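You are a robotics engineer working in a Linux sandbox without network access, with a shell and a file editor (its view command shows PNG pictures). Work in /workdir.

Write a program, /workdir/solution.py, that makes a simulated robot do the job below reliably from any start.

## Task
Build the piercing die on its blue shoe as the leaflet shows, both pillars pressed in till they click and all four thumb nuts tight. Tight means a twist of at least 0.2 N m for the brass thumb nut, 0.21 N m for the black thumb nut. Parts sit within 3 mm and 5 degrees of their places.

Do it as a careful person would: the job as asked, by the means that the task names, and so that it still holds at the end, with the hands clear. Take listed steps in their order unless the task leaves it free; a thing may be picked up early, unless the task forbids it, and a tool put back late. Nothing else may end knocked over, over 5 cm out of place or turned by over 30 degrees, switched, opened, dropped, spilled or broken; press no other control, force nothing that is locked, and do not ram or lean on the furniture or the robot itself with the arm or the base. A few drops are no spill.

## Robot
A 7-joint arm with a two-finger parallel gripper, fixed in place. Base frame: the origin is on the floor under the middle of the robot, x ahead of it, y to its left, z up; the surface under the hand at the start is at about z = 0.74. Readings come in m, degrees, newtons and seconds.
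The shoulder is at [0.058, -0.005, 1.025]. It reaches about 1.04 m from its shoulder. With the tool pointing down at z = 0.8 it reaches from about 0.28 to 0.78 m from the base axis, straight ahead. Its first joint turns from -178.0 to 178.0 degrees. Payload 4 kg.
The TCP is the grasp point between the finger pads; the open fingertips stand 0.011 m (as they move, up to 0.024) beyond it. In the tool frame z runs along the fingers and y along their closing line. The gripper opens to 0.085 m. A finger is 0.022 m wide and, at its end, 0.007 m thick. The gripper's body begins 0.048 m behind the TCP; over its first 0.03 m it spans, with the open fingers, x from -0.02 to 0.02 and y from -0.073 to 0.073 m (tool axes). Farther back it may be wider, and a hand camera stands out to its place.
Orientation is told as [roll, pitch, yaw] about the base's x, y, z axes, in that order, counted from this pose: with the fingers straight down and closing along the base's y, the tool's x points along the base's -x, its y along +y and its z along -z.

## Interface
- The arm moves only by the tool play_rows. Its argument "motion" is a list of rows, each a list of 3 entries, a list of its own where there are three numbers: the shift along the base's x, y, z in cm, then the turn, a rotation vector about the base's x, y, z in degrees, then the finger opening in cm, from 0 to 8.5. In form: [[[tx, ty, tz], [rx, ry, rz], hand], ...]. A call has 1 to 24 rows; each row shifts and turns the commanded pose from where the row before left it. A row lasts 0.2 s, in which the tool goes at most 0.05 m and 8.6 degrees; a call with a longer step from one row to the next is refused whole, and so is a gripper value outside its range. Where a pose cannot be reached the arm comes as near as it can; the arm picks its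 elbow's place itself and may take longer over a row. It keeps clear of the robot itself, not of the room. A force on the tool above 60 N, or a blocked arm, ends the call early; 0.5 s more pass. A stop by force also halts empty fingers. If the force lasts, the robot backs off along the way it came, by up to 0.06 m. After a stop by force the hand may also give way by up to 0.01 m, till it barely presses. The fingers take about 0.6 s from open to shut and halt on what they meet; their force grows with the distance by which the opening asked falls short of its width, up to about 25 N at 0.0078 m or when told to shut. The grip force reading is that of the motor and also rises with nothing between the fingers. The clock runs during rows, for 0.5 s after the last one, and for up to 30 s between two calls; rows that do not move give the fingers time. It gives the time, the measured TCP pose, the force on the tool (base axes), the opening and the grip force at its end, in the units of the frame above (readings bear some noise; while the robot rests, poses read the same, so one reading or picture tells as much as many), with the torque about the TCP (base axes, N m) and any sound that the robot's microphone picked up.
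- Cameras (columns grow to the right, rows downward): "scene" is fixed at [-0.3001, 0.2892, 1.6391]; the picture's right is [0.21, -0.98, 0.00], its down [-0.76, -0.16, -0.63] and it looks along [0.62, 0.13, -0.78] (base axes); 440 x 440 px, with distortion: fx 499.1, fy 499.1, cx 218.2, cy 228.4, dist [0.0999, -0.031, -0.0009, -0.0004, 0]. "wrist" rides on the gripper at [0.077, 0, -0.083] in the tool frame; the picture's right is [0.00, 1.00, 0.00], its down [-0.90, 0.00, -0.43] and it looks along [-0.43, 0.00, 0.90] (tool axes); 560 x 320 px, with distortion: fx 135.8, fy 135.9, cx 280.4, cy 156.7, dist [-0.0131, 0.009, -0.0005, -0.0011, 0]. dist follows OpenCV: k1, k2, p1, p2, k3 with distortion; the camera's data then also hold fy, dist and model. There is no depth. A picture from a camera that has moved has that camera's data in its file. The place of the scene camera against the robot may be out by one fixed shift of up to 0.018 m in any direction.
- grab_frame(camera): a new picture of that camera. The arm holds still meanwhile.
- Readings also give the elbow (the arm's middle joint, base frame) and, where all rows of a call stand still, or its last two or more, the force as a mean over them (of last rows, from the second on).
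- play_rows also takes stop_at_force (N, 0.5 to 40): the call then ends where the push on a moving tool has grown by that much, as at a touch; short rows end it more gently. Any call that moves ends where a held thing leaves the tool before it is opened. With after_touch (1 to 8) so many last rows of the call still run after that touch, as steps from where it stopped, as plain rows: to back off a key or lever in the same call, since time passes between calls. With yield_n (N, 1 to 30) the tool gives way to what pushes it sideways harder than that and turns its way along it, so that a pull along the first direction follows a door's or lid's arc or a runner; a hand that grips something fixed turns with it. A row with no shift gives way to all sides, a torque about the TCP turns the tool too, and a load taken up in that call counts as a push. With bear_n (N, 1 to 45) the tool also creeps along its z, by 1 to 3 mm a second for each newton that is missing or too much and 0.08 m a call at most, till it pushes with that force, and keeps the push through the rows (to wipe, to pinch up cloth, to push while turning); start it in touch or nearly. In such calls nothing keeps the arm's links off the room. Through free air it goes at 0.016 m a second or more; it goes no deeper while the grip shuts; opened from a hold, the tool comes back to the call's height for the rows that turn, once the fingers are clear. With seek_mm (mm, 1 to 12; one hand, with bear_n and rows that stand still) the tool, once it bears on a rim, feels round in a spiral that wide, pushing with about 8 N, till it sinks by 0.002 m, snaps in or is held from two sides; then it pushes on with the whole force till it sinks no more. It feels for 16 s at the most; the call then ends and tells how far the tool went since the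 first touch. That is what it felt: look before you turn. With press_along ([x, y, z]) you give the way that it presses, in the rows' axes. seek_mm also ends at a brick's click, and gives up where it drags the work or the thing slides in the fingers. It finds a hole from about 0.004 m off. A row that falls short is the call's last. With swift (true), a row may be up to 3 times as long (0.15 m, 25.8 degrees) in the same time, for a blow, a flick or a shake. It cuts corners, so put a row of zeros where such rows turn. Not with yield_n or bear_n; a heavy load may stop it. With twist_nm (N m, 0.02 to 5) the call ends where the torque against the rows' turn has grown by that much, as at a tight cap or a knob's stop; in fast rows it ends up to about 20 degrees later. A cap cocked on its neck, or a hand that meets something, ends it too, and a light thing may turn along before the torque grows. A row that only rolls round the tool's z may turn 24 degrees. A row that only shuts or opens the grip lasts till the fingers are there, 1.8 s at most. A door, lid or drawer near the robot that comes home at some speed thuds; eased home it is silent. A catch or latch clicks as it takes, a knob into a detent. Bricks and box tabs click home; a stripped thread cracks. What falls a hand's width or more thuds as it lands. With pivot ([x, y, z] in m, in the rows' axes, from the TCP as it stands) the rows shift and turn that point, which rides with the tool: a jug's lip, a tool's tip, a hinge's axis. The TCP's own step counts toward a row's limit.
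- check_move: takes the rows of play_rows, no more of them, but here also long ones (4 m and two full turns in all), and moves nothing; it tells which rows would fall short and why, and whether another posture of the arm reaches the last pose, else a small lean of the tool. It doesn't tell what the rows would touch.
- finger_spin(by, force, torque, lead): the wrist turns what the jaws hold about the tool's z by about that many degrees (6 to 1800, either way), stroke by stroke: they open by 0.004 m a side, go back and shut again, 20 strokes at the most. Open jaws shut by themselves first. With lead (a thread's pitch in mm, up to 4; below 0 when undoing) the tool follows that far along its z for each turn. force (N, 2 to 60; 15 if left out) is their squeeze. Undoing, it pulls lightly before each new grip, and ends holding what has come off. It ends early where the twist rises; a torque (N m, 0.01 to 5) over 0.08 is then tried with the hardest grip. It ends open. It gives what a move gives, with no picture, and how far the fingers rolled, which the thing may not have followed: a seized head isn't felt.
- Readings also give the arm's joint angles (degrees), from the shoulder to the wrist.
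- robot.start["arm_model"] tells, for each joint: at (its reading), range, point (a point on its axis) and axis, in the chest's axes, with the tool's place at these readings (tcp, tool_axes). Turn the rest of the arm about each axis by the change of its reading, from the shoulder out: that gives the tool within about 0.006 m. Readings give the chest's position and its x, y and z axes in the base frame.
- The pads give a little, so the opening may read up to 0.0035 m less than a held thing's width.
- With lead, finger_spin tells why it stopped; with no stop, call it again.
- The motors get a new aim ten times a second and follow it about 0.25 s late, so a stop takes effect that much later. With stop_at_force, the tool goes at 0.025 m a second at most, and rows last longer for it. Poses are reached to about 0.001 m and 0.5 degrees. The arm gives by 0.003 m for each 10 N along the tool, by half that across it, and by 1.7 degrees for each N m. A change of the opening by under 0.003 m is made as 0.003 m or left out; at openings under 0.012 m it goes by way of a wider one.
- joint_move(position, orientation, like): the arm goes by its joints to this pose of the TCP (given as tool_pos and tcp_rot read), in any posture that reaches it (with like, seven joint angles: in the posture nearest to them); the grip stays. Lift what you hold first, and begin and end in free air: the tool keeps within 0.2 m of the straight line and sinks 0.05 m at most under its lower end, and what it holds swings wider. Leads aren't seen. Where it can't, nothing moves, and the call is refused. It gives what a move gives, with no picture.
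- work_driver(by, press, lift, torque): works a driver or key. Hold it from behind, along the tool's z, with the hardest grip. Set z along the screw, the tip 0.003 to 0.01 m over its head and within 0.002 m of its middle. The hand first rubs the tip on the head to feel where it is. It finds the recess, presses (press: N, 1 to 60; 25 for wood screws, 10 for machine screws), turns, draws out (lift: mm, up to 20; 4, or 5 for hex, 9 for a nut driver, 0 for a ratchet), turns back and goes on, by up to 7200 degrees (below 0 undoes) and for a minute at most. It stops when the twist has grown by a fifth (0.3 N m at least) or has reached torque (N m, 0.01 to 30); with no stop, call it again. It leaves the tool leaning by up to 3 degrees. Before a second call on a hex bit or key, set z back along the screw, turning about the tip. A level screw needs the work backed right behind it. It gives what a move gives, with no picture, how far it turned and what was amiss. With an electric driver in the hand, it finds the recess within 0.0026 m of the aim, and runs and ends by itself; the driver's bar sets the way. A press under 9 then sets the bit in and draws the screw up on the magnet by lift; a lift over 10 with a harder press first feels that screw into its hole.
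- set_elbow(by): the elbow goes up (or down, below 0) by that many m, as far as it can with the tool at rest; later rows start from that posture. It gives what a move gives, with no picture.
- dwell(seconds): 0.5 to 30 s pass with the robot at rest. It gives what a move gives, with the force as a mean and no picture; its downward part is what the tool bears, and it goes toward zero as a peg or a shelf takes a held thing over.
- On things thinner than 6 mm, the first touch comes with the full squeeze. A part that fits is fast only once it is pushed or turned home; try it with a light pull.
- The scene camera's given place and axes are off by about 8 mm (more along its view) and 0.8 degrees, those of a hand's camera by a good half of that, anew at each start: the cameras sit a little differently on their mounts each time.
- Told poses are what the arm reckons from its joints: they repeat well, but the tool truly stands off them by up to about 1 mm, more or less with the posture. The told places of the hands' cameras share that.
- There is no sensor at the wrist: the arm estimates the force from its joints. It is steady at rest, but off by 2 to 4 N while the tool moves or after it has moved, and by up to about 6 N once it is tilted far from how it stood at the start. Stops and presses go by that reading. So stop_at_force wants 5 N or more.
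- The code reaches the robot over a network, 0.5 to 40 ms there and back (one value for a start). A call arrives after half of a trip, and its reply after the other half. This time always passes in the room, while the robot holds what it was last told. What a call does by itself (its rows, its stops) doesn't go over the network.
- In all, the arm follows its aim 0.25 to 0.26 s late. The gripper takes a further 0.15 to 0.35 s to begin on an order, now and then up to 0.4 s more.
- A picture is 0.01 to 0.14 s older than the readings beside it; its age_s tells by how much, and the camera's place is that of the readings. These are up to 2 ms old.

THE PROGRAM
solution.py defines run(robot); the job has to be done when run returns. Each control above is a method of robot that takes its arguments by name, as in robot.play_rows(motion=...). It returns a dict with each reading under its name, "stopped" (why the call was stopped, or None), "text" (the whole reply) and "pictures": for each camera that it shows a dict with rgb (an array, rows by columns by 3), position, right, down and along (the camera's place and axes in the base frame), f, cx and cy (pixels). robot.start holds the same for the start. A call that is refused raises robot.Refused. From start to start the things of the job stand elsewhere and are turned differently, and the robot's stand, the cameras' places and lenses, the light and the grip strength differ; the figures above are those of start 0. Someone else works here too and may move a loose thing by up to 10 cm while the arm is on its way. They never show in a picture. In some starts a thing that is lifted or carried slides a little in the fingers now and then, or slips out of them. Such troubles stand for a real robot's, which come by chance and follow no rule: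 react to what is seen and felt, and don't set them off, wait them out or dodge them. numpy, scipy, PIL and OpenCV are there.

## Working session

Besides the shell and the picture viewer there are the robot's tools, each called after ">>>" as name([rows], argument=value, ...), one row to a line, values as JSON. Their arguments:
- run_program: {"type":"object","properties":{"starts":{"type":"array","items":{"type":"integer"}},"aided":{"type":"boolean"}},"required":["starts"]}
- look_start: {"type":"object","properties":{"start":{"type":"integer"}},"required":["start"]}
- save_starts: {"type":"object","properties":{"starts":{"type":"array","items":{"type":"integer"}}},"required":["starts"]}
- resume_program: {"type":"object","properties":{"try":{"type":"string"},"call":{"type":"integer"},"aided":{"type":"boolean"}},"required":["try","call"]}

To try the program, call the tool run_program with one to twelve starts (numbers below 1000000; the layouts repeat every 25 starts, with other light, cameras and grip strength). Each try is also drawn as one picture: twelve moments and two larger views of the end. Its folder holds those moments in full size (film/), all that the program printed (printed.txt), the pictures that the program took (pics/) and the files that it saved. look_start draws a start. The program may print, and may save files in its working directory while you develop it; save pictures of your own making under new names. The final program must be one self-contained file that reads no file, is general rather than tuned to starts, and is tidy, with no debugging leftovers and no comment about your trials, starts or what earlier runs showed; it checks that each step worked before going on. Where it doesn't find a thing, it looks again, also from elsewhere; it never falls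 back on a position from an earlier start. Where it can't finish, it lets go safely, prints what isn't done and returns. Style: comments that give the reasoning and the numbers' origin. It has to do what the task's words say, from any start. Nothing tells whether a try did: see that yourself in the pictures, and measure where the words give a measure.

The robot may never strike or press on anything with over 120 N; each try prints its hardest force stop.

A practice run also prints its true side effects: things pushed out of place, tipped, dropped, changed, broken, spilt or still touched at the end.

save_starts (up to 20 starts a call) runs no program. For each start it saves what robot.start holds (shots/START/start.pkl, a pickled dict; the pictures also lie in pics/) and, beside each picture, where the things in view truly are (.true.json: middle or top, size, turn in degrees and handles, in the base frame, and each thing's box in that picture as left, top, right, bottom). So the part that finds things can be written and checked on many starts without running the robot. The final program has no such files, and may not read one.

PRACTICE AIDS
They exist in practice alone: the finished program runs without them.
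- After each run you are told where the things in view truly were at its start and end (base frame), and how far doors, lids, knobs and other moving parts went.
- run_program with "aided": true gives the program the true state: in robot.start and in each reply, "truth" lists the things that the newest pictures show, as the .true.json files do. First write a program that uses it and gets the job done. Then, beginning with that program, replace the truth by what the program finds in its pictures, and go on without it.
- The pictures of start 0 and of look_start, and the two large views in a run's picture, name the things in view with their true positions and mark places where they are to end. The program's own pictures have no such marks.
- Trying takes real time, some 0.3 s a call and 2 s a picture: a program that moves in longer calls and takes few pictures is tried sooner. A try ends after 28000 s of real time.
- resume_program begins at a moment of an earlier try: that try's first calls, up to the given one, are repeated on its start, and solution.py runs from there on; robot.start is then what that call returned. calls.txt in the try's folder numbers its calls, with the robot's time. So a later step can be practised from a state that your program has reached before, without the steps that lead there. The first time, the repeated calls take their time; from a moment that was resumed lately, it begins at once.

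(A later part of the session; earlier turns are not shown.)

```bash
cd /workdir/dev/src; cat f_find.py g_world.py
```

```text
# ---------------------------------------------------------------------------------------------
# Finding things
# ---------------------------------------------------------------------------------------------

TABLE_TOP = 0.74  # about; the touch on the shoe tells it exactly
SHOE_RISE = 0.034  # of the shoe's top over the table: a 12 mm board and the 22 mm shoe


def spot_shoe(view, grid, count=1):
    """The best places for a blue slab of the shoe's size on something that is not blue, with
    scores up to 1.3. Which way round it lies is left open."""
    def paint(x, y):
        slab, near, far = (inside(x, y, 0.25, 0.11, margin) for margin in (0, 0.008, 0.03))
        return (mean_over(inside(x, y, 0.24, 0.08)) + 0.3 * mean_over(slab)
                - 0.3 * mean_over(near & ~slab) - 1.5 * mean_over(far & ~near))
    blue, seen = grid.warp(view, ramp(blueness(view.rgb), -0.04, 0.04), TABLE_TOP + SHOE_RISE)
    return best_matches(grid, TABLE_TOP + SHOE_RISE, blue * seen, paint, 0.18, np.arange(0, 180, 4), count)


def fit_shoe(view, rough):
    """The shoe in a view from above, or None. The yellow stripe tells its front from its back."""
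    tries = [Thing(SHOE, rough @ level((0, 0, 0), yaw + flip)) for yaw in np.arange(-6, 7, 1.5) for flip in (0, 180)]
    shoe, _ = search(tries, [view], lattice(0.024, 0.002, (-0.006, 0, 0.006)))
    shoe.pose, share = refine(shoe, [view], slack_of((5, 5, 5), (0, 0, 3)))
    front, back = (np.median(blueness(view.sample(view.project(shoe.pose(box_corners(
        np.linspace(-0.1, 0.1, 21), [y], [0])))))) for y in (-0.0483, 0.0483))
    return shoe if share > 0.6 and front < -0.1 and back > 0 else None


def tint_of_wood(shoe, views):
    """The tint of the board, from a band round the shoe."""
    grid = Grid(shoe.pose, (0.17, 0.09), 0.003)
    band = ~inside(*np.moveaxis(grid.local, -1, 0), 0.25, 0.11, 0.01)
    return np.median([grid.fuse(views, [view.tint[..., i] for view in views], shoe.pose.p[2] - 0.022)[band]
                      for i in range(3)], 1)


class Ground:
    """A map of the heights that things can rest on."""

    def __init__(self, frame, table_top, things):
        self.grid = Grid(frame, (0.7, 0.5), MM)
        self.heights = np.full(self.grid.local.shape[:2], table_top, np.float32)
        solids = [(thing.pose.p[2] + solid[6], thing, solid) for thing in things for solid in thing.shape.solids]
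        for top, thing, solid in sorted(solids, key=lambda entry: entry[0]):
            cells = self.cells(thing.pose(rim_of(solid, 0))).astype(np.int32)
            cv2.fillConvexPoly(self.heights, cv2.convexHull(cells), float(top))

    def cells(self, points):
        local = (points - self.grid.frame.p) @ self.grid.frame.R[:, :2]
        return np.clip(np.round((local + self.grid.half) / MM), 0, np.array(self.heights.shape[::-1]) - 1).astype(int)

    def under(self, points):
        cells = self.cells(points)
        return self.heights[cells[..., 1], cells[..., 0]]

    def bears(self, thing):
        """Whether an upright thing is well supported: a round one has no step near it, and a plate
        has the ground close under the middle half of its length."""
        shape = thing.shape
        foot = rim_of(shape.solids[0], 0) * (1.25 if shape.round else 0.5)
        return np.abs(self.under(thing.pose(foot)) - thing.pose.p[2]).max() < 2 * MM

    def rest(self, thing, shifts):
        """The shifts with the rise or fall that puts the thing on the ground."""
        points = thing.pose(thing.shape.corners) + shifts[:, None]
        return shifts + (self.under(points) - points[..., 2]).max(1)[:, None] * UP


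def best_views(views, point, count):
    """The nearest views that show the point."""
    showing = [view for view in views if view.sees(view.project(point))]
    return sorted(showing, key=lambda view: np.linalg.norm(view.camera.p - point))[:count]


def find_board(shoe, views):
    """The board's rim is a step from its own tint to that of the table. The shoe lies square on it."""
    def paint(x, y):
        inner, board, outer = (inside(x, y, *BOARD.size[:2], margin) for margin in (-0.02, 0, 0.015))
        return mean_over(board & ~inner) - mean_over(outer & ~board)
    z, grid = shoe.pose.p[2] - 0.022, Grid(shoe.pose, (0.55, 0.33), 0.003)
    wood = grid.fuse(views, [view.layers["board"] * (1 - view.layers["red"]) for view in views], z)
    rough, _ = best_matches(grid, z, wood, paint, 0.42, [0])[0]
    board, _ = search([Thing(BOARD, rough)], views, lattice(0.012, 0.002), [shoe])
    return Thing(BOARD, refine(board, views, slack_of((3, 3, 0), (0, 0, 1)), [shoe])[0])


def find_leaflet(shoe, views):
    """The leaflet's foot is a long straight step from bare table to pale paper behind the shoe.
    If none shows, the hand keeps off all of the space behind the shoe."""
    def paint(x, y):
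        return mean_over(inside(x, y - 0.007, 0.43, 0.014)) - mean_over(inside(x, y + 0.007, 0.43, 0.014))
    z, grid = shoe.pose.p[2] - SHOE_RISE, Grid(shoe.pose @ level((0, 0.21, 0)), (0.36, 0.11), 0.003)
    paper = grid.fuse(views, [view.layers["grey"] + view.layers["blue"] for view in views], z)
    foot, score = best_matches(grid, z, paper, paint, 0.23, np.arange(-20, 21))[0]
    if score < 0.4:
        foot = (shoe.pose @ level((0, 0.15, 0))).at_height(z)
    return Thing(LEAFLET, foot @ Pose(R=turn([1, 0, 0], -30)))


def alike_in_colour(a, b):
    return a.colour == b.colour or {a.colour, b.colour} <= {"grey", "black", "steel"}


def disc(radius, grid):
    return cv2.getStructuringElement(cv2.MORPH_ELLIPSE, (2 * int(radius / grid.cell) + 1,) * 2)


def searched(world, views):
    """A map of where parts are looked for: on the board, and round it as far as the table is bare.
    Cloths make patches wider than any part, and the table ends just in front of the board."""
    grid, (x, y) = world.grid, np.moveaxis(world.grid.local, -1, 0)
    foreign = [sum(view.layers[colour] for colour in ("grey", "blue", "red", "brass")) * view.clear_of([world.leaflet])
               for view in views]
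    foreign = np.uint8(grid.fuse(views, foreign, world.board.pose.p[2]) > 0.4) * (y > BOARD.low[1])
    cloths = cv2.dilate(cv2.morphologyEx(foreign, cv2.MORPH_OPEN, disc(0.035, grid)), disc(0.02, grid))
    return (inside(x, y, *BOARD.size[:2], 0.01) |
            inside(x, y, *BOARD.size[:2], world.margin) & (cloths == 0) & (y > BOARD.low[1] - 0.012))


def patches(shape, views, known=()):
    """The shape's colour in each view. Known things of that colour and the leaflet are blanked
    out, and so are the others' edges, where blue and wood blur into grey."""
    alike = [thing for thing in known if alike_in_colour(thing.shape, shape) or thing.shape is LEAFLET]
    return [view.layers[shape.colour] * view.clear_of(alike, known if alike_in_colour(shape, PIN) else ()) for view in views]


def spot(shape, layer, grid, z, count, lying=False):
    """Places where a patch of the shape's size stands out from its surroundings on the map."""
    _, _, hx, hy, radius, _, _ = shape.solids[0]
    length, width = (shape.size[2], 2 * radius) if lying else (2 * (hx + radius), 2 * (hy + radius))
    circular = shape.round and not lying

    def paint(x, y):
        body, near, far = (np.hypot(x, y) < radius + margin if circular else inside(x, y, length, width, margin)
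                           for margin in (0, 0.003, 0.011))
        return mean_over(body) - 0.7 * mean_over(far & ~near)
    matches = best_matches(grid, z, layer, paint, np.hypot(length, width) / 2 + 0.015,
                           [0] if circular else np.arange(0, 180, 4), count)
    return [pose for pose, score in matches if score > 0.2]


def find_rack(board, shoe, views):
    """The rack is of darker wood than the board. The parts in it tell which way round it stands."""
    grid, z = Grid(board.pose, (0.42, 0.2), 0.002), board.pose.p[2] + RACK.size[2]
    slab = Shape("slab", "rack", RACK.solids, spacing=6)
    for rough in spot(slab, grid.fuse(views, patches(slab, views), z), grid, z, 3):
        near = best_views(views, rough.p, 3)
        found, score = search([Thing(slab, rough @ level((0, 0, 0), yaw)) for yaw in np.arange(-4.5, 5, 1.5)],
                              near, lattice(0.014, 0.002), [shoe])
        if score > 0.25:
            pose, _ = refine(found, near, slack_of((3, 3, 0), (0, 0, 2)), [shoe])
            return max((Thing(RACK, pose @ level((0, 0, 0), yaw)) for yaw in (0, 180)),
                       key=lambda rack: sum(score for _, score in in_the_rack(rack, views)))
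    raise Trouble("the rack is not to be seen")


def placed(part, centre, R):
    """The part turned by R, with the middle of its body at centre."""
    return Thing(part, Pose(centre - R @ part.centre, R))


def leanings(tilts, step):
    """Rotations that lean the z axis by each of the tilts, in directions about step degrees apart."""
    return [turn(bearing(way), tilt) for tilt in tilts
            for way in np.linspace(0, 360, max(1, round(360 * np.sin(np.radians(tilt)) / step)), endpoint=False)]


def stances(part, rough, tipped):
    """The ways a part may lie at a rough place: flat on its foot or, if tipped, any other way too."""
    if not part.round:
        # A plate can hang over the board's 12 mm edge by an end or by a side.
        leans = [(0, 0), (0, -9), (0, -5), (0, 5), (0, 9), (-18, 0), (18, 0)] if tipped else [(0, 0)]
        turns = [rough.R @ turn(UP, yaw) @ turn([0, 1, 0], pitch) @ turn([1, 0, 0], roll)
                 for yaw in np.arange(-4.5, 5, 1.5) for roll, pitch in leans]
    elif not tipped:
        turns = [np.eye(3)]
    elif not part.long:
        turns = leanings(np.arange(0, 91 if part.reversible else 181, 15), 18)
    else:
        # A long part lies along the patch, flat or with one end on a step. The turns move its ends by 3 mm.
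        step = np.degrees(0.003 / part.radius)
        turns = [np.eye(3)] + [rough.R @ turn(UP, yaw + flip) @ turn([0, 1, 0], tilt) for yaw in np.arange(-3, 4) * step
                               for flip in (0, 180) for tilt in range(50, 91 if part.reversible else 131, 10)]
    return [placed(part, rough.p, R) for R in turns]


def overlap(a, b):
    """Whether two things would have to share more than the 2 mm by which a fit can be out."""
    if np.linalg.norm(a.middle - b.middle) > a.shape.radius + b.shape.radius:
        return False
    small, large = sorted((a, b), key=lambda thing: thing.shape.radius)
    return large.distance(np.vstack([small.pose(small.shape.skin), small.middle])).min() < -2 * MM


def top_shows(thing, views):
    """The share of a rod's top face that shows its colour. The flanks of steel only mirror the wood."""
    part = thing.shape
    face = thing.pose(rim_of(part.solids[0] * [1, 1, 1, 1, 0.7 if part is BUTTON else 0.5, 1, 1], part.top))
    shares = [view.sample(view.project(face), view.layers[part.colour if part.stands else "grey"]).mean() for view in views]
    return np.mean(shares) if shares else 0.0


def in_the_rack(rack, views):
    """The parts that may stand in the rack's holes, with scores."""
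    things = [Thing(part, rack.pose @ level(np.array(place) * MM)) for part, place in RACK_PLACES]
    return [(thing, top_shows(thing, best_views(views, thing.middle, 2))) for thing in things]


def on_the_ground(part, count, tipped, world, views, area, doubtful):
    """Things in the area that may be this part, with scores. A round one that has been dropped can
    also have come to lie on the rack or the shoe, about 28 mm up."""
    known, grid = [*world.standing(), *world.phantoms, *doubtful, Thing(STRIPE, world.shoe.pose)], world.grid
    images = patches(part, views, known)
    for rise in (0.2 * part.width + np.array([0, 0.028][:1 + part.round]) if tipped else [0.8 * part.top]):
        z = world.board.pose.p[2] + rise
        for rough in spot(part, grid.fuse(views, images, z) * area, grid, z, count + 3, tipped and part.long):
            near = best_views(views, rough.p, 2 if tipped else 3)
            shifts = lattice(0.016 if part.long else 0.008 if part.round else 0.012, MM if part.round and not tipped else 2 * MM)
            yield search(stances(part, rough, tipped), near, shifts, world.near(rough.p), world.ground)


def least_score(part):
    """What a close look at a part that is there gives at least. The steel shafts get nothing for colour."""
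    return 0.4 if part.stands else 0.28


def find_parts(wanted, world, views):
    """Looks for the wanted parts (a list, with repeats). Those that clearly stand in their usual
    way join the world's loose things; other likely ones are returned, the likeliest first. Plates
    go first, so that their holes are not taken for nuts."""
    wanted, doubtful, area = list(wanted), [], searched(world, views)

    def sift(found, margin, accepted):
        for thing, score in sorted(found, key=lambda entry: -entry[1]):
            if DEBUG > 1: print(margin, thing.shape.name, round(score, 2), (world.shoe.pose.inv()(thing.middle) * 1000).round(), round(thing.pose.tilt))
            taken = world.loose + world.built + world.phantoms + doubtful
            if score > least_score(thing.shape) + margin and thing.shape in wanted and not any(overlap(thing, other) for other in taken):
                accepted.append(thing)
                if accepted is world.loose:
                    wanted.remove(thing.shape)

    def all_of(kind, tipped):
        return [found for part in dict.fromkeys(wanted) if part.round == kind and (tipped or part.stands)
                for found in on_the_ground(part, wanted.count(part), tipped, world, views, area, doubtful)]

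    sift(in_the_rack(world.rack, views), 0.12, world.loose)
    for kind in (False, True):
        sift([found for found in all_of(kind, False) if world.ground.bears(found[0])], 0.07 if kind else 0.02, world.loose)
        sift(all_of(kind, True), -0.07, doubtful)
    return doubtful


def identify(parts, rough, world, views):
    """Which of the parts lies at about the rough thing's place, and how, from close views, with
    its score. A small tilt on level ground is an error of the fit, and is taken out."""
    def merit(entry):
        return entry[1] - 0.1 * any(overlap(entry[0], other) for other in around)
    around, fits = world.near(rough.middle, but=rough), []
    place = level(rough.pose(rough.shape.centre), heading(rough.pose.axis) if rough.shape.round else rough.pose.yaw)
    for part in parts:
        shifts = lattice(0.012 if part.size.max() > 0.03 else 0.006, 2 * MM)
        found = [search([guess], views, shifts, around, world.ground) for guess in stances(part, place, True)]
        for thing, _ in sorted(found, key=merit)[-5:]:
            thing.pose, _ = refine(thing, views, slack_of(2, (8, 8, 0) if part.round else 4), around)
            fits.append(search([thing], views, NO_SHIFT, around))
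    thing, score = max(fits, key=merit)
    if thing.shape.reversible and thing.pose.tilt > 90:
        thing.pose = frames_of(thing)[1]
    upright = placed(thing.shape, thing.pose(thing.shape.centre), swing(thing.pose.axis, UP) @ thing.pose.R)
    rise = world.ground.rest(upright, NO_SHIFT)[0]
    if thing.pose.tilt < (10 if thing.shape.round else 2) and abs(rise[2]) < 2 * MM:
        upright.pose = upright.pose.shifted(rise)
        thing.pose, _ = refine(upright, views, slack_of((2, 2, 0), (0, 0, 0 if thing.shape.round else 2)), around)
    return thing, score


def seen_again(thing, world, view):
    """The thing's pose in a new view, or None if it is no longer at about its place."""
    part, around = thing.shape, world.near(thing.middle, but=thing)
    if not part.stands and thing.pose.tilt < 1:
        there = top_shows(thing, [view]) > 0.3
        return refine(thing, [view], slack_of((0.7, 0.7, 0), 0), around, radii=(2, 1.5))[0] if there else None
    spins = [0] if part.round else np.arange(-3, 4, 1.5)
    tries = [Thing(part, thing.pose @ level((0, 0, 0), yaw)) for yaw in spins]
    found, score = search(tries, [view], lattice(0.008, MM), around)
    if DEBUG: print('again', part.name, round(score, 2), ((found.middle - thing.middle) * 1000).round(1))
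    if score < 0.4:
        # A tipped thing may show little from here; the three views that it was found in then count.
        return thing.pose if thing.pose.tilt > 1 and score > least_score(part) - 0.1 else None
    return refine(found, [view], slack_of((2, 2, 0), (0, 0, 0 if part.round else 2)), around, (2, 1.5), level(found.middle))[0]
# ---------------------------------------------------------------------------------------------
# The workplace, and the room that the hand needs in it
# ---------------------------------------------------------------------------------------------


def block_between(x, y, z):
    return np.array([np.mean(x), np.mean(y), np.ptp(x) / 2, np.ptp(y) / 2, 0.0, *z])


@functools.lru_cache(maxsize=None)
def hand_skin(width_mm):
    """Points on the hand (tool frame) at an opening, and the room to keep round each: little at
    the pads, whose place is known well, and more where the shape is only sketched."""
    pieces = [(block_between(x, side * np.array(y), z), spacing, room) for side in (1, -1)
              for (x, y, z), spacing, room in zip(finger_boxes(width_mm * MM), (4, 4, 5, 7, 7, 7, 10), (1, 1, 1.5, 2, 2, 2, 3))]
    pieces += [(rod(40, -135, -78), 12, 5), (rod(47, -360, -135), 20, 8),  # gripper's base, wrist
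               (box(32, 60, -140, -78, x=-46), 10, 5),  # the box on the base's back
               (box(66, 36, -135, -74, x=70), 10, 5), (box(40, 94, -165, -125, x=60), 14, 6)]  # the cameras
    skins = [skin_points(solid, spacing * MM) for solid, spacing, _ in pieces]
    return np.vstack(skins), np.repeat([room * MM for _, _, room in pieces], [len(skin) for skin in skins])


def gap(points, room, things, enough):
    """The least distance between the points and the things, less the room; at most enough."""
    least = enough
    for thing in things:
        near = np.sum((points - thing.middle) ** 2, 1) < (thing.shape.radius + enough + 0.008) ** 2
        if near.any():
            least = min(least, (thing.distance(points[near]) - room[near]).min())
    return least


def hand_at(tool, width, load=None):
    """Points on the hand and on its load (a thing in the tool's frame), and the room round each."""
    points, room = hand_skin(round(width / MM))
    if load is not None:
        points, room = np.vstack([points, load.pose(load.shape.skin)]), np.r_[room, 0 * load.shape.skin[:, 0]]
    return tool(points), room


def hand_gap(tool, width, things, enough, load=None):
    return gap(*hand_at(tool, width, load), things, enough)


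def lowest(tool, width, load=None):
    return hand_at(tool, width, load)[0][:, 2].min()


class World:
    """What is known of the things on the table."""

    def __init__(self, shoe):
        self.shoe = shoe
        self.table = Thing(TABLE, shoe.pose.raised(-SHOE_RISE))
        self.board = self.rack = self.leaflet = self.ground = self.grid = None
        self.built, self.loose = [], []
        self.maybe = []  # what may stand at a seat, till that is known
        self.phantoms = []  # things that seemed to be there until they were seen from close by
        self.margin = 0.07  # how far off the board parts are looked for

    def standing(self):
        return [thing for thing in (self.shoe, self.rack, self.leaflet) if thing] + self.built + self.loose

    def near(self, point, but=None):
        return [thing for thing in self.standing() if thing is not but and thing.distance(point) < 0.1]

    def obstacles(self, but=None):
        return [thing for thing in [self.table, self.board] + self.standing() + self.maybe if thing and thing is not but]

    @contextlib.contextmanager
    def minding(self, thing):
        """Keeps the hand off a thing that may be there."""
        self.maybe.append(thing)
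        try:
            yield
        finally:
            self.maybe.remove(thing)

    def map_ground(self):
        self.grid = self.grid or Grid(self.board.pose, BOARD.high[:2] + 0.2, 0.002)
        self.ground = Ground(self.board.pose, self.table.pose.p[2], [self.board, self.shoe, self.rack] + self.built)

    def route(self, start, end, widths, load=None):
        """The poses up, and those across and down again, for a hand with any of the widths. The way
        across is as low as leaves 15 mm round the hand and its load, but over the tallest loose
        part (55 mm), wherever that has been put."""
        things, step = self.obstacles(), 0.025 if load else 0.04
        floor = self.shoe.pose.p[2] + 0.043
        lows = [pose.p[2] + max(floor - lowest(pose, min(widths), load), 0) for pose in (start, end)]
        best = (-np.inf, None, None)
        for z in np.arange(min(lows), max(lows) + 0.22, 0.015):
            first = drawn_in(start.at_height(max(z, lows[0])))
            across = within_reach(first, sweep(first, drawn_in(end.at_height(max(z, lows[1]))), step), step)
            room = min(hand_gap(pose, width, things, 0.015, load) for width in widths
                       for a, b in zip([first] + across, across) for pose in line(a, b, 0.02))
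            best = max(best, (room, first, across), key=lambda entry: entry[0])
            if room >= 0.015:
                break
        _, first, across = best
        up = within_reach(start, line(start, start.at_height(first.p[2]), step), step)
        down = within_reach(across[-1], line(end.at_height(across[-1].p[2]), end, step), step)
        # A row of rest keeps the arm, which follows 0.25 s late, from cutting a corner.
        return up + up[-1:], across + across[-1:] * bool(down) + down

    def free_spots(self, but=None):
        """Places on the board with 5 cm of room all round, those in easy reach and near but first."""
        spots = self.board.pose(box_corners(np.arange(-0.36, 0.37, 0.02), np.arange(-0.14, 0.15, 0.02), [0]))
        room = np.min([thing.distance(spots + 0.01 * UP) for thing in self.standing() if thing is not but], 0)
        out = np.hypot(*(spots - SHOULDER)[:, :2].T)
        cost = 3 * np.maximum(np.abs(out - 0.48) - 0.07, 0) - 4 * np.minimum(room, 0.08)
        if but is not None:
            cost += 0.3 * np.linalg.norm(spots - but.middle, axis=1)
        chosen = []
        for i in np.argsort(cost):
            if room[i] > 0.035 and all(np.linalg.norm(spots[i] - other) > 0.07 for other in chosen):
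                chosen.append(spots[i])
        return chosen[:4]
```

```bash
cd /workdir/dev/src; cat h_plan.py i_scout.py
```

```text
# ---------------------------------------------------------------------------------------------
# Choosing grasps and views. Each choice has a cost; 1 is about as bad as a lean of 30 degrees.
# ---------------------------------------------------------------------------------------------

MOST_LEAN = 62.0  # beyond this the gripper's base meets the board before the fingers do
HOVER = 0.06  # this far over a grasp, the fingers clear the tallest loose part (55 mm)


class Seat:
    """A part's place on the shoe, and the height over it at which the part begins to go in."""

    def __init__(self, part, place, height, entry):
        self.part, self.entry = part, entry * MM
        self.local = level(np.r_[place, height] * MM)


@dataclasses.dataclass
class Stop:
    """A pose of the tool at which the fingers open or shut, and how wide they are when open."""
    cost: float
    tool: Pose = None
    opening: float = 0.0
    hold: Pose = None  # the tool in the part's frame


@functools.lru_cache(maxsize=None)
def holds_of(part):
    """The ways to take a part as (cost, tool pose in the part's frame), cheapest first. The fingers
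    close along the part's y; turns about its z are tried later."""
    tip, holds = fingertip(part.width), []
    if part.round:
        # The middle of the pinch lies `down` from the top, `back` from the fingertips and `aside`
        # from the middle of the 22 mm wide pads.
        half = part.depth / 2
        pinches = [(0.0, half, half)]
        if part is PILLAR:
            pinches.append((0.6, 0.058, 5 * MM))  # at its centre of gravity
        else:
            pinches += [(cost, half, back) for cost, back in ((0.6, 6 * MM), (1.0, 3.5 * MM)) if back < half - 0.4 * MM]
        for (cost, down, back), aside, lean in itertools.product(pinches, (0, 4, -4, 7, -7), range(-170, 181, 10)):
            holds.append((cost + abs(aside) / 7 + abs(lean) / 30, tool_pose(UP * (part.top - down), 0, lean)
                          @ Pose((-aside * MM, 0, back - tip))))
    else:
        for along, less, lean in itertools.product(range(-56, 57, 7), (0, 3 * MM), range(-30, 31, 10)):
            # A leaning pad dips its corner, so it grips that much higher.
            z = part.top - part.depth + less + 0.011 * abs(np.sin(np.radians(lean)))
            hold = tool_pose((along * MM, 0, z), 0, lean) @ Pose((0, 0, -tip))
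            holds.append((2 * droop(part, hold) + 200 * less + abs(lean) / 10, hold))
    return sorted(holds, key=lambda entry: entry[0])


def pinch(part, hold):
    """How far from its middle a plate is held."""
    return hold((0, 0, fingertip(part.width)))[0]


def droop(part, hold):
    """The twist that a plate's weight puts on the pads, as a share of what they safely bear:
    0.15 N m, which is the 0.55 kg die block taken 28 mm from its middle."""
    volume = np.prod(part.solids[0, 2:4]) * part.top
    return 0.0 if part.round else abs(pinch(part, hold)) * volume / (0.028 * 0.064 * 0.022 * 0.016)


def touch_points(part):
    """Places on a part's top with room for the shut fingertips: a plate has one towards each end,
    20 mm from its stud."""
    xs = [0] if part.round else (-0.07, 0.07) if part is HOLDER else (-0.03, 0.03)
    return np.array([[x, 0, part.high[2] if part.round else part.top] for x in xs])


def spins_of(part):
    return [level((0, 0, 0), yaw) for yaw in range(0, 360, 15 if part.round else 180)]


def best_stop(options, part, others, limit, rise, target=None):
    """The cheapest of the options (cost, tool pose, hold) that costs less than limit. The arm must
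    reach it, and rise above it, and the fingers need room both open and shut. They open widely
    round a target, which they have to find, and only a little to let go."""
    ranked = []
    for cost, tool, hold in options:
        lean = angle_between(tool.axis, -UP)
        if lean <= MOST_LEAN and cost + lean / 60 < limit:
            ranked.append((cost + lean / 60 + max(strain(tool), strain(tool.raised(rise))), tool, hold))
    best = Stop(limit)
    for cost, tool, hold in sorted(ranked, key=lambda entry: entry[0]):
        if cost >= best.cost:
            break
        if hand_gap(tool, part.width, others, MM) < 0:
            continue
        for more, extra in ((0.014, 0.0), (0.007, 0.8)) if target else ((0.008, 0.0), (0.005, 0.5)):
            opening = part.width + more
            if hand_gap(tool, opening, others + [target] * bool(target), MM) >= 0:
                # Room at the sides counts; heights are known better, so they are let off 3 mm.
                room = hand_gap(tool.raised(3 * MM), opening, others, 4 * MM)
                total = cost + extra + 2 * (1 - room / (4 * MM))
                if total < best.cost:
                    best = Stop(total, tool, opening, hold)
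    return best if best.tool else None


def frames_of(thing):
    """The thing's pose with its y axis level, if it is round; both ways up, if its ends are alike."""
    part, pose = thing.shape, thing.pose
    if not part.round:
        return [pose]
    frames = [pose] + [pose @ Pose(UP * part.top, turn([0, 1, 0], 180))] * part.reversible
    return [Pose(frame.p, turn(UP, heading(frame.axis)) @ turn([0, 1, 0], frame.tilt)) for frame in frames]


def plan_carry(thing, world, ends, rise, shunned=()):
    """The cheapest pair of stops to take the thing and to leave it, or None. ends(hold) gives the
    options for leaving it. Grasps close to the shunned ones, which have failed, cost more."""
    part, others = thing.shape, world.obstacles(but=thing)
    best, limit = None, 14.0
    for cost, hold in holds_of(part):
        if cost >= limit:
            break
        if droop(part, hold) > 1:
            continue
        picks = [(frame @ spin @ hold) for frame in frames_of(thing) for spin in spins_of(part)]
        options = [(sum(tool.angle_to(other) < 20 for other in shunned), tool, hold) for tool in picks]
        pick = best_stop(options, part, others, limit - cost, HOVER, thing)
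        put = pick and best_stop(ends(hold), part, others, limit - cost - pick.cost, rise)
        if put:
            best, limit = (pick, put), cost + pick.cost + put.cost
    return best


def at_seat(seat, world):
    """The options for leaving a part at its seat. A nut is screwed on, so its axis must be the
    tool's. The other round parts slide home by themselves, so they can be let go early; a die
    button has to be, as it ends flush with the block. A plate that is held near an end cocks."""
    part, pose = seat.part, world.shoe.pose @ seat.local
    if part in TIGHT:
        early = [seat.entry - 2 * MM]
    else:
        rises = (9.5, 11.5) if part is BUTTON else (0.5, 2, 4, 8, 16, 32) if part.round else (0,)
        early = [rise * MM for rise in rises if part is BUTTON or rise * MM < 0.6 * seat.entry]

    def ends(hold):
        if part in TIGHT and (angle_between(hold.axis, -UP) > 1 or abs(hold.p[0]) > MM):
            return []
        if not part.round and abs(pinch(part, hold)) > 0.025:
            return []
        stops = [(rise, pose.raised(rise) @ spin @ hold) for rise in early for spin in spins_of(part)]
        # A nut's first stroke should be long, so it starts with the wrist wound back.
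        return [(np.sqrt(100 * (rise - early[0])) + (part in TIGHT) * (WRIST_RANGE - wrist_angle(tool)) / 100, tool, hold)
                for rise, tool in stops]
    return ends


def set_aside(thing, world):
    """The options for leaving a thing on a free spot of the board, to take it anew from there. It
    rights itself from a little over half the tilt at which it would topple. Failing that, it is
    laid down across the arm's reach, where the hand can lean either way."""
    part, spots = thing.shape, world.free_spots(but=thing)
    safe = 0.55 * np.degrees(np.arctan2(part.solids[-1, 4], part.middle[2]))
    tilts = [(0.0, 0.0), (0.8, safe / 2), (1.6, safe)][:3 if part.round else 1] if part.stands else []
    tilts += [(6.0 * part.stands, 90)] * part.round

    def ends(hold):
        options = []
        for (cost, t), (rank, spot), yaw in itertools.product(tilts, enumerate(spots), range(0, 360, 30)):
            across = heading(spot - SHOULDER) + 90
            if t == 90 and yaw % 180:
                continue
            pose = Pose(spot, turn(UP, across + yaw) @ turn([0, 1, 0], np.copysign(t, hold.axis[0])))
            pose = pose.raised(spot[2] - pose(part.corners)[:, 2].min())
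            if part.round or all(gap(pose(part.corners), 0 * part.corners[:, 0], [other], 0.02) >= 0.02
                                 for other in world.standing() if other is not thing):
                options.append((cost + 0.2 * rank, pose @ hold, hold))
        return options
    return ends


def plan_drag(thing, world):
    """Stops to slide a plate, taken by an end, to where the fingers have room at its middle."""
    part, others = thing.shape, world.obstacles(but=thing)
    standing, rim = [other for other in world.standing() if other is not thing], thing.pose(part.corners)
    options = [(cost, thing.pose @ spin @ hold, hold) for cost, hold in holds_of(part) for spin in spins_of(part)]
    pick = best_stop(options, part, others, np.inf, HOVER, thing)
    if pick is None:
        return None
    slides = []
    for shift in (bearing(way) * far for way in range(0, 360, 20) for far in (0.015, 0.03)):
        gaps = [gap(rim + t * shift, 0 * rim[:, 0], standing, 0.025) for t in (0, 0.3, 0.6, 1)]
        if np.all(np.diff(gaps) > -0.3 * MM) and world.board.distance(thing.middle + shift - UP * part.middle[2]) < MM:
            slides.append((10 * np.linalg.norm(shift) + 200 * (0.025 - gaps[-1]), pick.tool.shifted(shift), pick.hold))
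    put = best_stop(slides, part, others, np.inf, 0.04)
    return put and (pick, put)


def viewpoints(point, height, things, yaws, floor, aheads=(CAMERA_AT[0],)):
    """Tool poses, cheapest first, that put the point `height` in front of the camera and `ahead`
    to the camera's side of the tool's axis, with all of the hand above floor. The first yaw is the
    preferred one."""
    ranked = []
    for (i, yaw), pitch, ahead in itertools.product(enumerate(yaws), (0, 15, -15, 30, -30), aheads):
        tool = tool_pose(point, yaw, pitch) @ Pose((-ahead, 0, -height - CAMERA_AT[2]))
        tool = tool.raised(max(floor - lowest(tool, FULL_OPEN), 0))
        ranked.append((strain(tool) + 0.1 * i + abs(pitch) / 30, tool))
    for cost, tool in sorted(ranked, key=lambda entry: entry[0]):
        if cost < np.inf and hand_gap(tool, FULL_OPEN, things, 0.02) > 0.015:
            yield tool


def about(yaw):
    return yaw + np.array([0, 15, -15, 30, -30, 60, -60])


def views_round(thing, world):
    """Three close poses that see the thing, unhidden, from directions as different as can be."""
    def merit(tool):
        """Up to 60 degrees apart is good; each cm of distance costs 3 degrees."""
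        sight = tool(CAMERA_AT) - point
        return (min([60] + [angle_between(sight, other(CAMERA_AT) - point) for other in chosen])
                - 300 * np.linalg.norm(sight) - 10 * strain(tool) - 0.2 * angle_between(tool.axis, -UP))
    point, chosen = thing.middle, []
    hiding = [other for other in world.near(point, but=thing) if other.distance(point) > 4 * MM]
    tools = [tool for tool in viewpoints(point, 0.15, world.obstacles(), range(0, 360, 30),
                                         world.board.pose.p[2] + 0.035, (0.02, 0.077, 0.13))
             if not any(other.hides(tool(CAMERA_AT), point[None], 3 * MM)[0] for other in hiding)]
    for _ in range(3 if tools else 0):
        chosen.append(max(tools, key=merit))
    return sorted(chosen, key=wrist_angle)
# ---------------------------------------------------------------------------------------------
# Looking round
# ---------------------------------------------------------------------------------------------

# Eight views from 0.26 m cover the board; x and y in the shoe's frame.
SURVEY = np.array([(110, 120), (330, 120), (330, -125), (110, -125),
                   (-110, -125), (-330, -125), (-330, 120), (-110, 120)]) * MM


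class Scout:
    """Takes the hand round the workplace, and keeps the world up to date."""

    def __init__(self, robot):
        self.robot, self.arm = robot, Arm(robot)
        self.mount, self.wood, self.world = np.zeros(9), None, None
        self.load = None  # the part in the fingers, as a thing in the tool's frame

    def look(self):
        picture = self.robot.grab_frame(camera="wrist")["pictures"]["wrist"]
        view = View(picture, self.arm.pose, self.arm.width, self.mount)
        return view if self.wood is None else view.colours(self.wood)

    def travel(self, tool, opening):
        """Empty fingers only go to the opening once they are up, clear of what they were at."""
        arm = self.arm
        opening = arm.opening if opening is None else opening
        change = opening != arm.opening
        up, onward = self.world.route(arm.aim, tool, [arm.width, opening] if change else [arm.width], self.load)
        if change:
            arm.follow(up)
            up, arm.opening = [], opening
            if opening == 0:
                arm.grip(0.0)
        arm.follow(up + onward)

    def go(self, tool, opening=None):
        """Travels to the pose. If the arm gets to a joint's end, it tries again from a fresh posture."""
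        try:
            self.travel(tool, opening)
        except Trouble:
            if self.arm.stopped != OUT_OF_REACH:
                raise
            if DEBUG: print('   go again')
            self.rest()
            self.travel(tool, opening)

    def rest(self):
        """Takes the hand straight up, and to an easy pose in front of the shoe, over everything."""
        arm, z = self.arm, TABLE_TOP + 0.31
        arm.play(within_reach(arm.aim, line(arm.aim, arm.aim.at_height(max(z, arm.aim.p[2])), 0.03), 0.03))
        way = heading(self.world.shoe.pose.p if self.world else arm.aim.p)
        arm.jump(tool_pose(0.4 * bearing(way) + z * UP, way + 180))

    def look_from(self, tools):
        """A view from the first of the poses, or from as near as the arm gets, as a list that is
        empty if there is no pose."""
        for tool in tools:
            try:
                self.go(tool, FULL_OPEN)
            except Trouble:
                if self.arm.stopped != OUT_OF_REACH:
                    raise
            return [self.look()]
        return []

    def find_shoe(self):
        """Looks down on the likeliest blue slabs in the scene camera's picture, then all round the
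        base. From 0.34 m the fingers stay above everything on the table, the leaflet too."""
        scene = View(self.robot.grab_frame(camera="scene")["pictures"]["scene"])
        places = [rough.p for rough, _ in spot_shoe(scene, Grid(level((0.35, 0, 0)), (0.6, 0.85), 0.005), 3)]
        places += [0.55 * bearing(way) + UP * (TABLE_TOP + SHOE_RISE) for way in (0, 30, 60, 90, -30, -60, -90)]
        for place in places:
            for tool in itertools.islice(viewpoints(place, 0.34, [], about(heading(place) + 180), TABLE_TOP + 0.28), 1):
                self.arm.jump(tool)
                view = self.look()
                for rough, _ in spot_shoe(view, Grid(level(place), (0.3, 0.3), 0.003), 2):
                    shoe = fit_shoe(view, rough)
                    if shoe:
                        return shoe
        raise Trouble("the shoe is not to be seen")

    def touch(self, top, yaws):
        """Touches down on the point with the shut fingertips, and returns the height that they find."""
        tools = [tool_pose(top + UP * fingertip(0), yaw) for yaw in yaws]
        others = [thing for thing in self.world.obstacles() if thing.distance(top) > 3 * MM]
        tool = min(tools, key=lambda tool: strain(tool) - 200 * hand_gap(tool.raised(3 * MM), 0, others, 5 * MM))
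        self.go(tool.raised(0.025), 0.0)
        self.arm.feel(tool.p[2] - 0.025, step=3 * MM)
        return self.arm.pose.p[2] - fingertip(0)

    def sweep_board(self, again=0):
        """Views that cover the board. A further round looks from between the places of the last,
        with the hand turned. The fingers stay 3 cm over the pillars in the rack."""
        shoe, views = self.world.shoe.pose, []
        for place in SURVEY * (1, 1.25, 0.6)[again]:
            views += self.look_from(viewpoints(shoe(np.r_[place, -0.022]), 0.26, self.world.obstacles(),
                                               about(shoe.yaw - 90 + (0, 70, -70)[again]), shoe.p[2] + 0.143))
        return views

    def learn_the_workplace(self):
        shoe = self.find_shoe()
        shoe.pose = shoe.pose.at_height(TABLE_TOP + SHOE_RISE)
        self.world = world = World(shoe)
        outward = heading(shoe.pose.p - SHOULDER) + 180
        close = [view for yaw in (-120, -40, 40, 120) for view in self.look_from(
            viewpoints(shoe.pose.p, 0.17, [], about(outward + yaw), shoe.pose.p[2] + 0.06))]
        # The front of the shoe's middle is bare, and the fingers pass between the studs.
        shoe.pose = shoe.pose.at_height(self.touch(shoe.pose((0, -0.02, 0)), shoe.pose.yaw + np.array([0, 180])))
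        world.table.pose = shoe.pose.raised(-SHOE_RISE)
        self.wood = tint_of_wood(shoe, close)
        world.leaflet = find_leaflet(shoe, [view.colours(self.wood) for view in close])
        views = self.sweep_board()
        self.mount = calibrate(shoe, close + views)
        self.wood = tint_of_wood(shoe, views)
        for view in close + views:
            view.colours(self.wood)
        world.leaflet, world.board = find_leaflet(shoe, close), find_board(shoe, views)
        world.rack = find_rack(world.board, shoe, views)
        world.map_ground()
        self.sort_out(views)

    def follow_shoe(self, views):
        """The shoe lies loose on the board, so a mishap may have shifted it, with all that is on it."""
        world, shoe = self.world, self.world.shoe
        tries = [Thing(SHOE, shoe.pose @ level((0, 0, 0), yaw)) for yaw in np.arange(-6, 7, 1.5)]
        found, score = search(tries, views, lattice(0.03, 0.002), world.built)
        pose, _ = refine(found, views, slack_of((2, 2, 0), (0, 0, 1)), world.built)
        if DEBUG: print('shoe', ((pose.p - shoe.pose.p) * 1000).round(1), round(wrap(pose.yaw - shoe.pose.yaw), 1), round(score, 2))
        if score > 0.35 and np.linalg.norm(pose(SHOE.corners) - shoe.pose(SHOE.corners), axis=1).max() > 2 * MM:
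            shift = pose @ shoe.pose.inv()
            for thing in [shoe] + world.built:
                thing.pose = shift @ thing.pose
            world.map_ground()

    def missing(self):
        known = [thing.shape for thing in self.world.built + self.world.loose]
        return [part for part, places, _, _ in STEPS for _ in places[known.count(part):]]

    def study(self, rough):
        """Looks closely, from three sides, at what may be a missing part. Notes and returns it."""
        world = self.world
        parts = [part for part in dict.fromkeys(self.missing())
                 if alike_in_colour(part, rough.shape) and part.round == rough.shape.round]
        if not parts or any(overlap(rough, other) for other in world.loose):
            return None
        views = [view for tool in views_round(rough, world) for view in self.look_from([tool])]
        thing, score = identify(parts, rough, world, views) if views else (None, 0.0)
        if DEBUG: print('study', rough.shape.name, '->', thing and (thing.shape.name, round(score, 2), (world.shoe.pose.inv()(thing.middle) * 1000).round(1), round(thing.pose.tilt, 1), round(heading(thing.pose.axis) - world.shoe.pose.yaw)))
        if score < least_score(rough.shape):
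            world.phantoms.append(rough)
            return None
        world.loose.append(thing)
        return thing

    def sort_out(self, views):
        """Drops the loose things that the views no longer show, and looks for the missing ones."""
        world = self.world
        for thing in list(world.loose):
            near = best_views(views, thing.middle, 2)
            in_rack = not thing.shape.stands and thing.pose.tilt < 1
            if (top_shows(thing, near) if in_rack else
                    search([thing], near, lattice(0.002, MM), world.near(thing.middle, but=thing))[1]) < 0.38:
                world.loose.remove(thing)
        for rough in find_parts(self.missing(), world, views):
            self.study(rough)

    def look_for(self, part):
        """Searches the board, then more widely and from elsewhere, till one such part is known."""
        self.world.phantoms = []
        for again in range(3):
            self.world.margin = 0.2 if again else 0.07
            self.sort_out(self.sweep_board(again))
            if any(thing.shape is part for thing in self.world.loose):
                return
        raise Lost(f"no {part.name} is to be seen")
```

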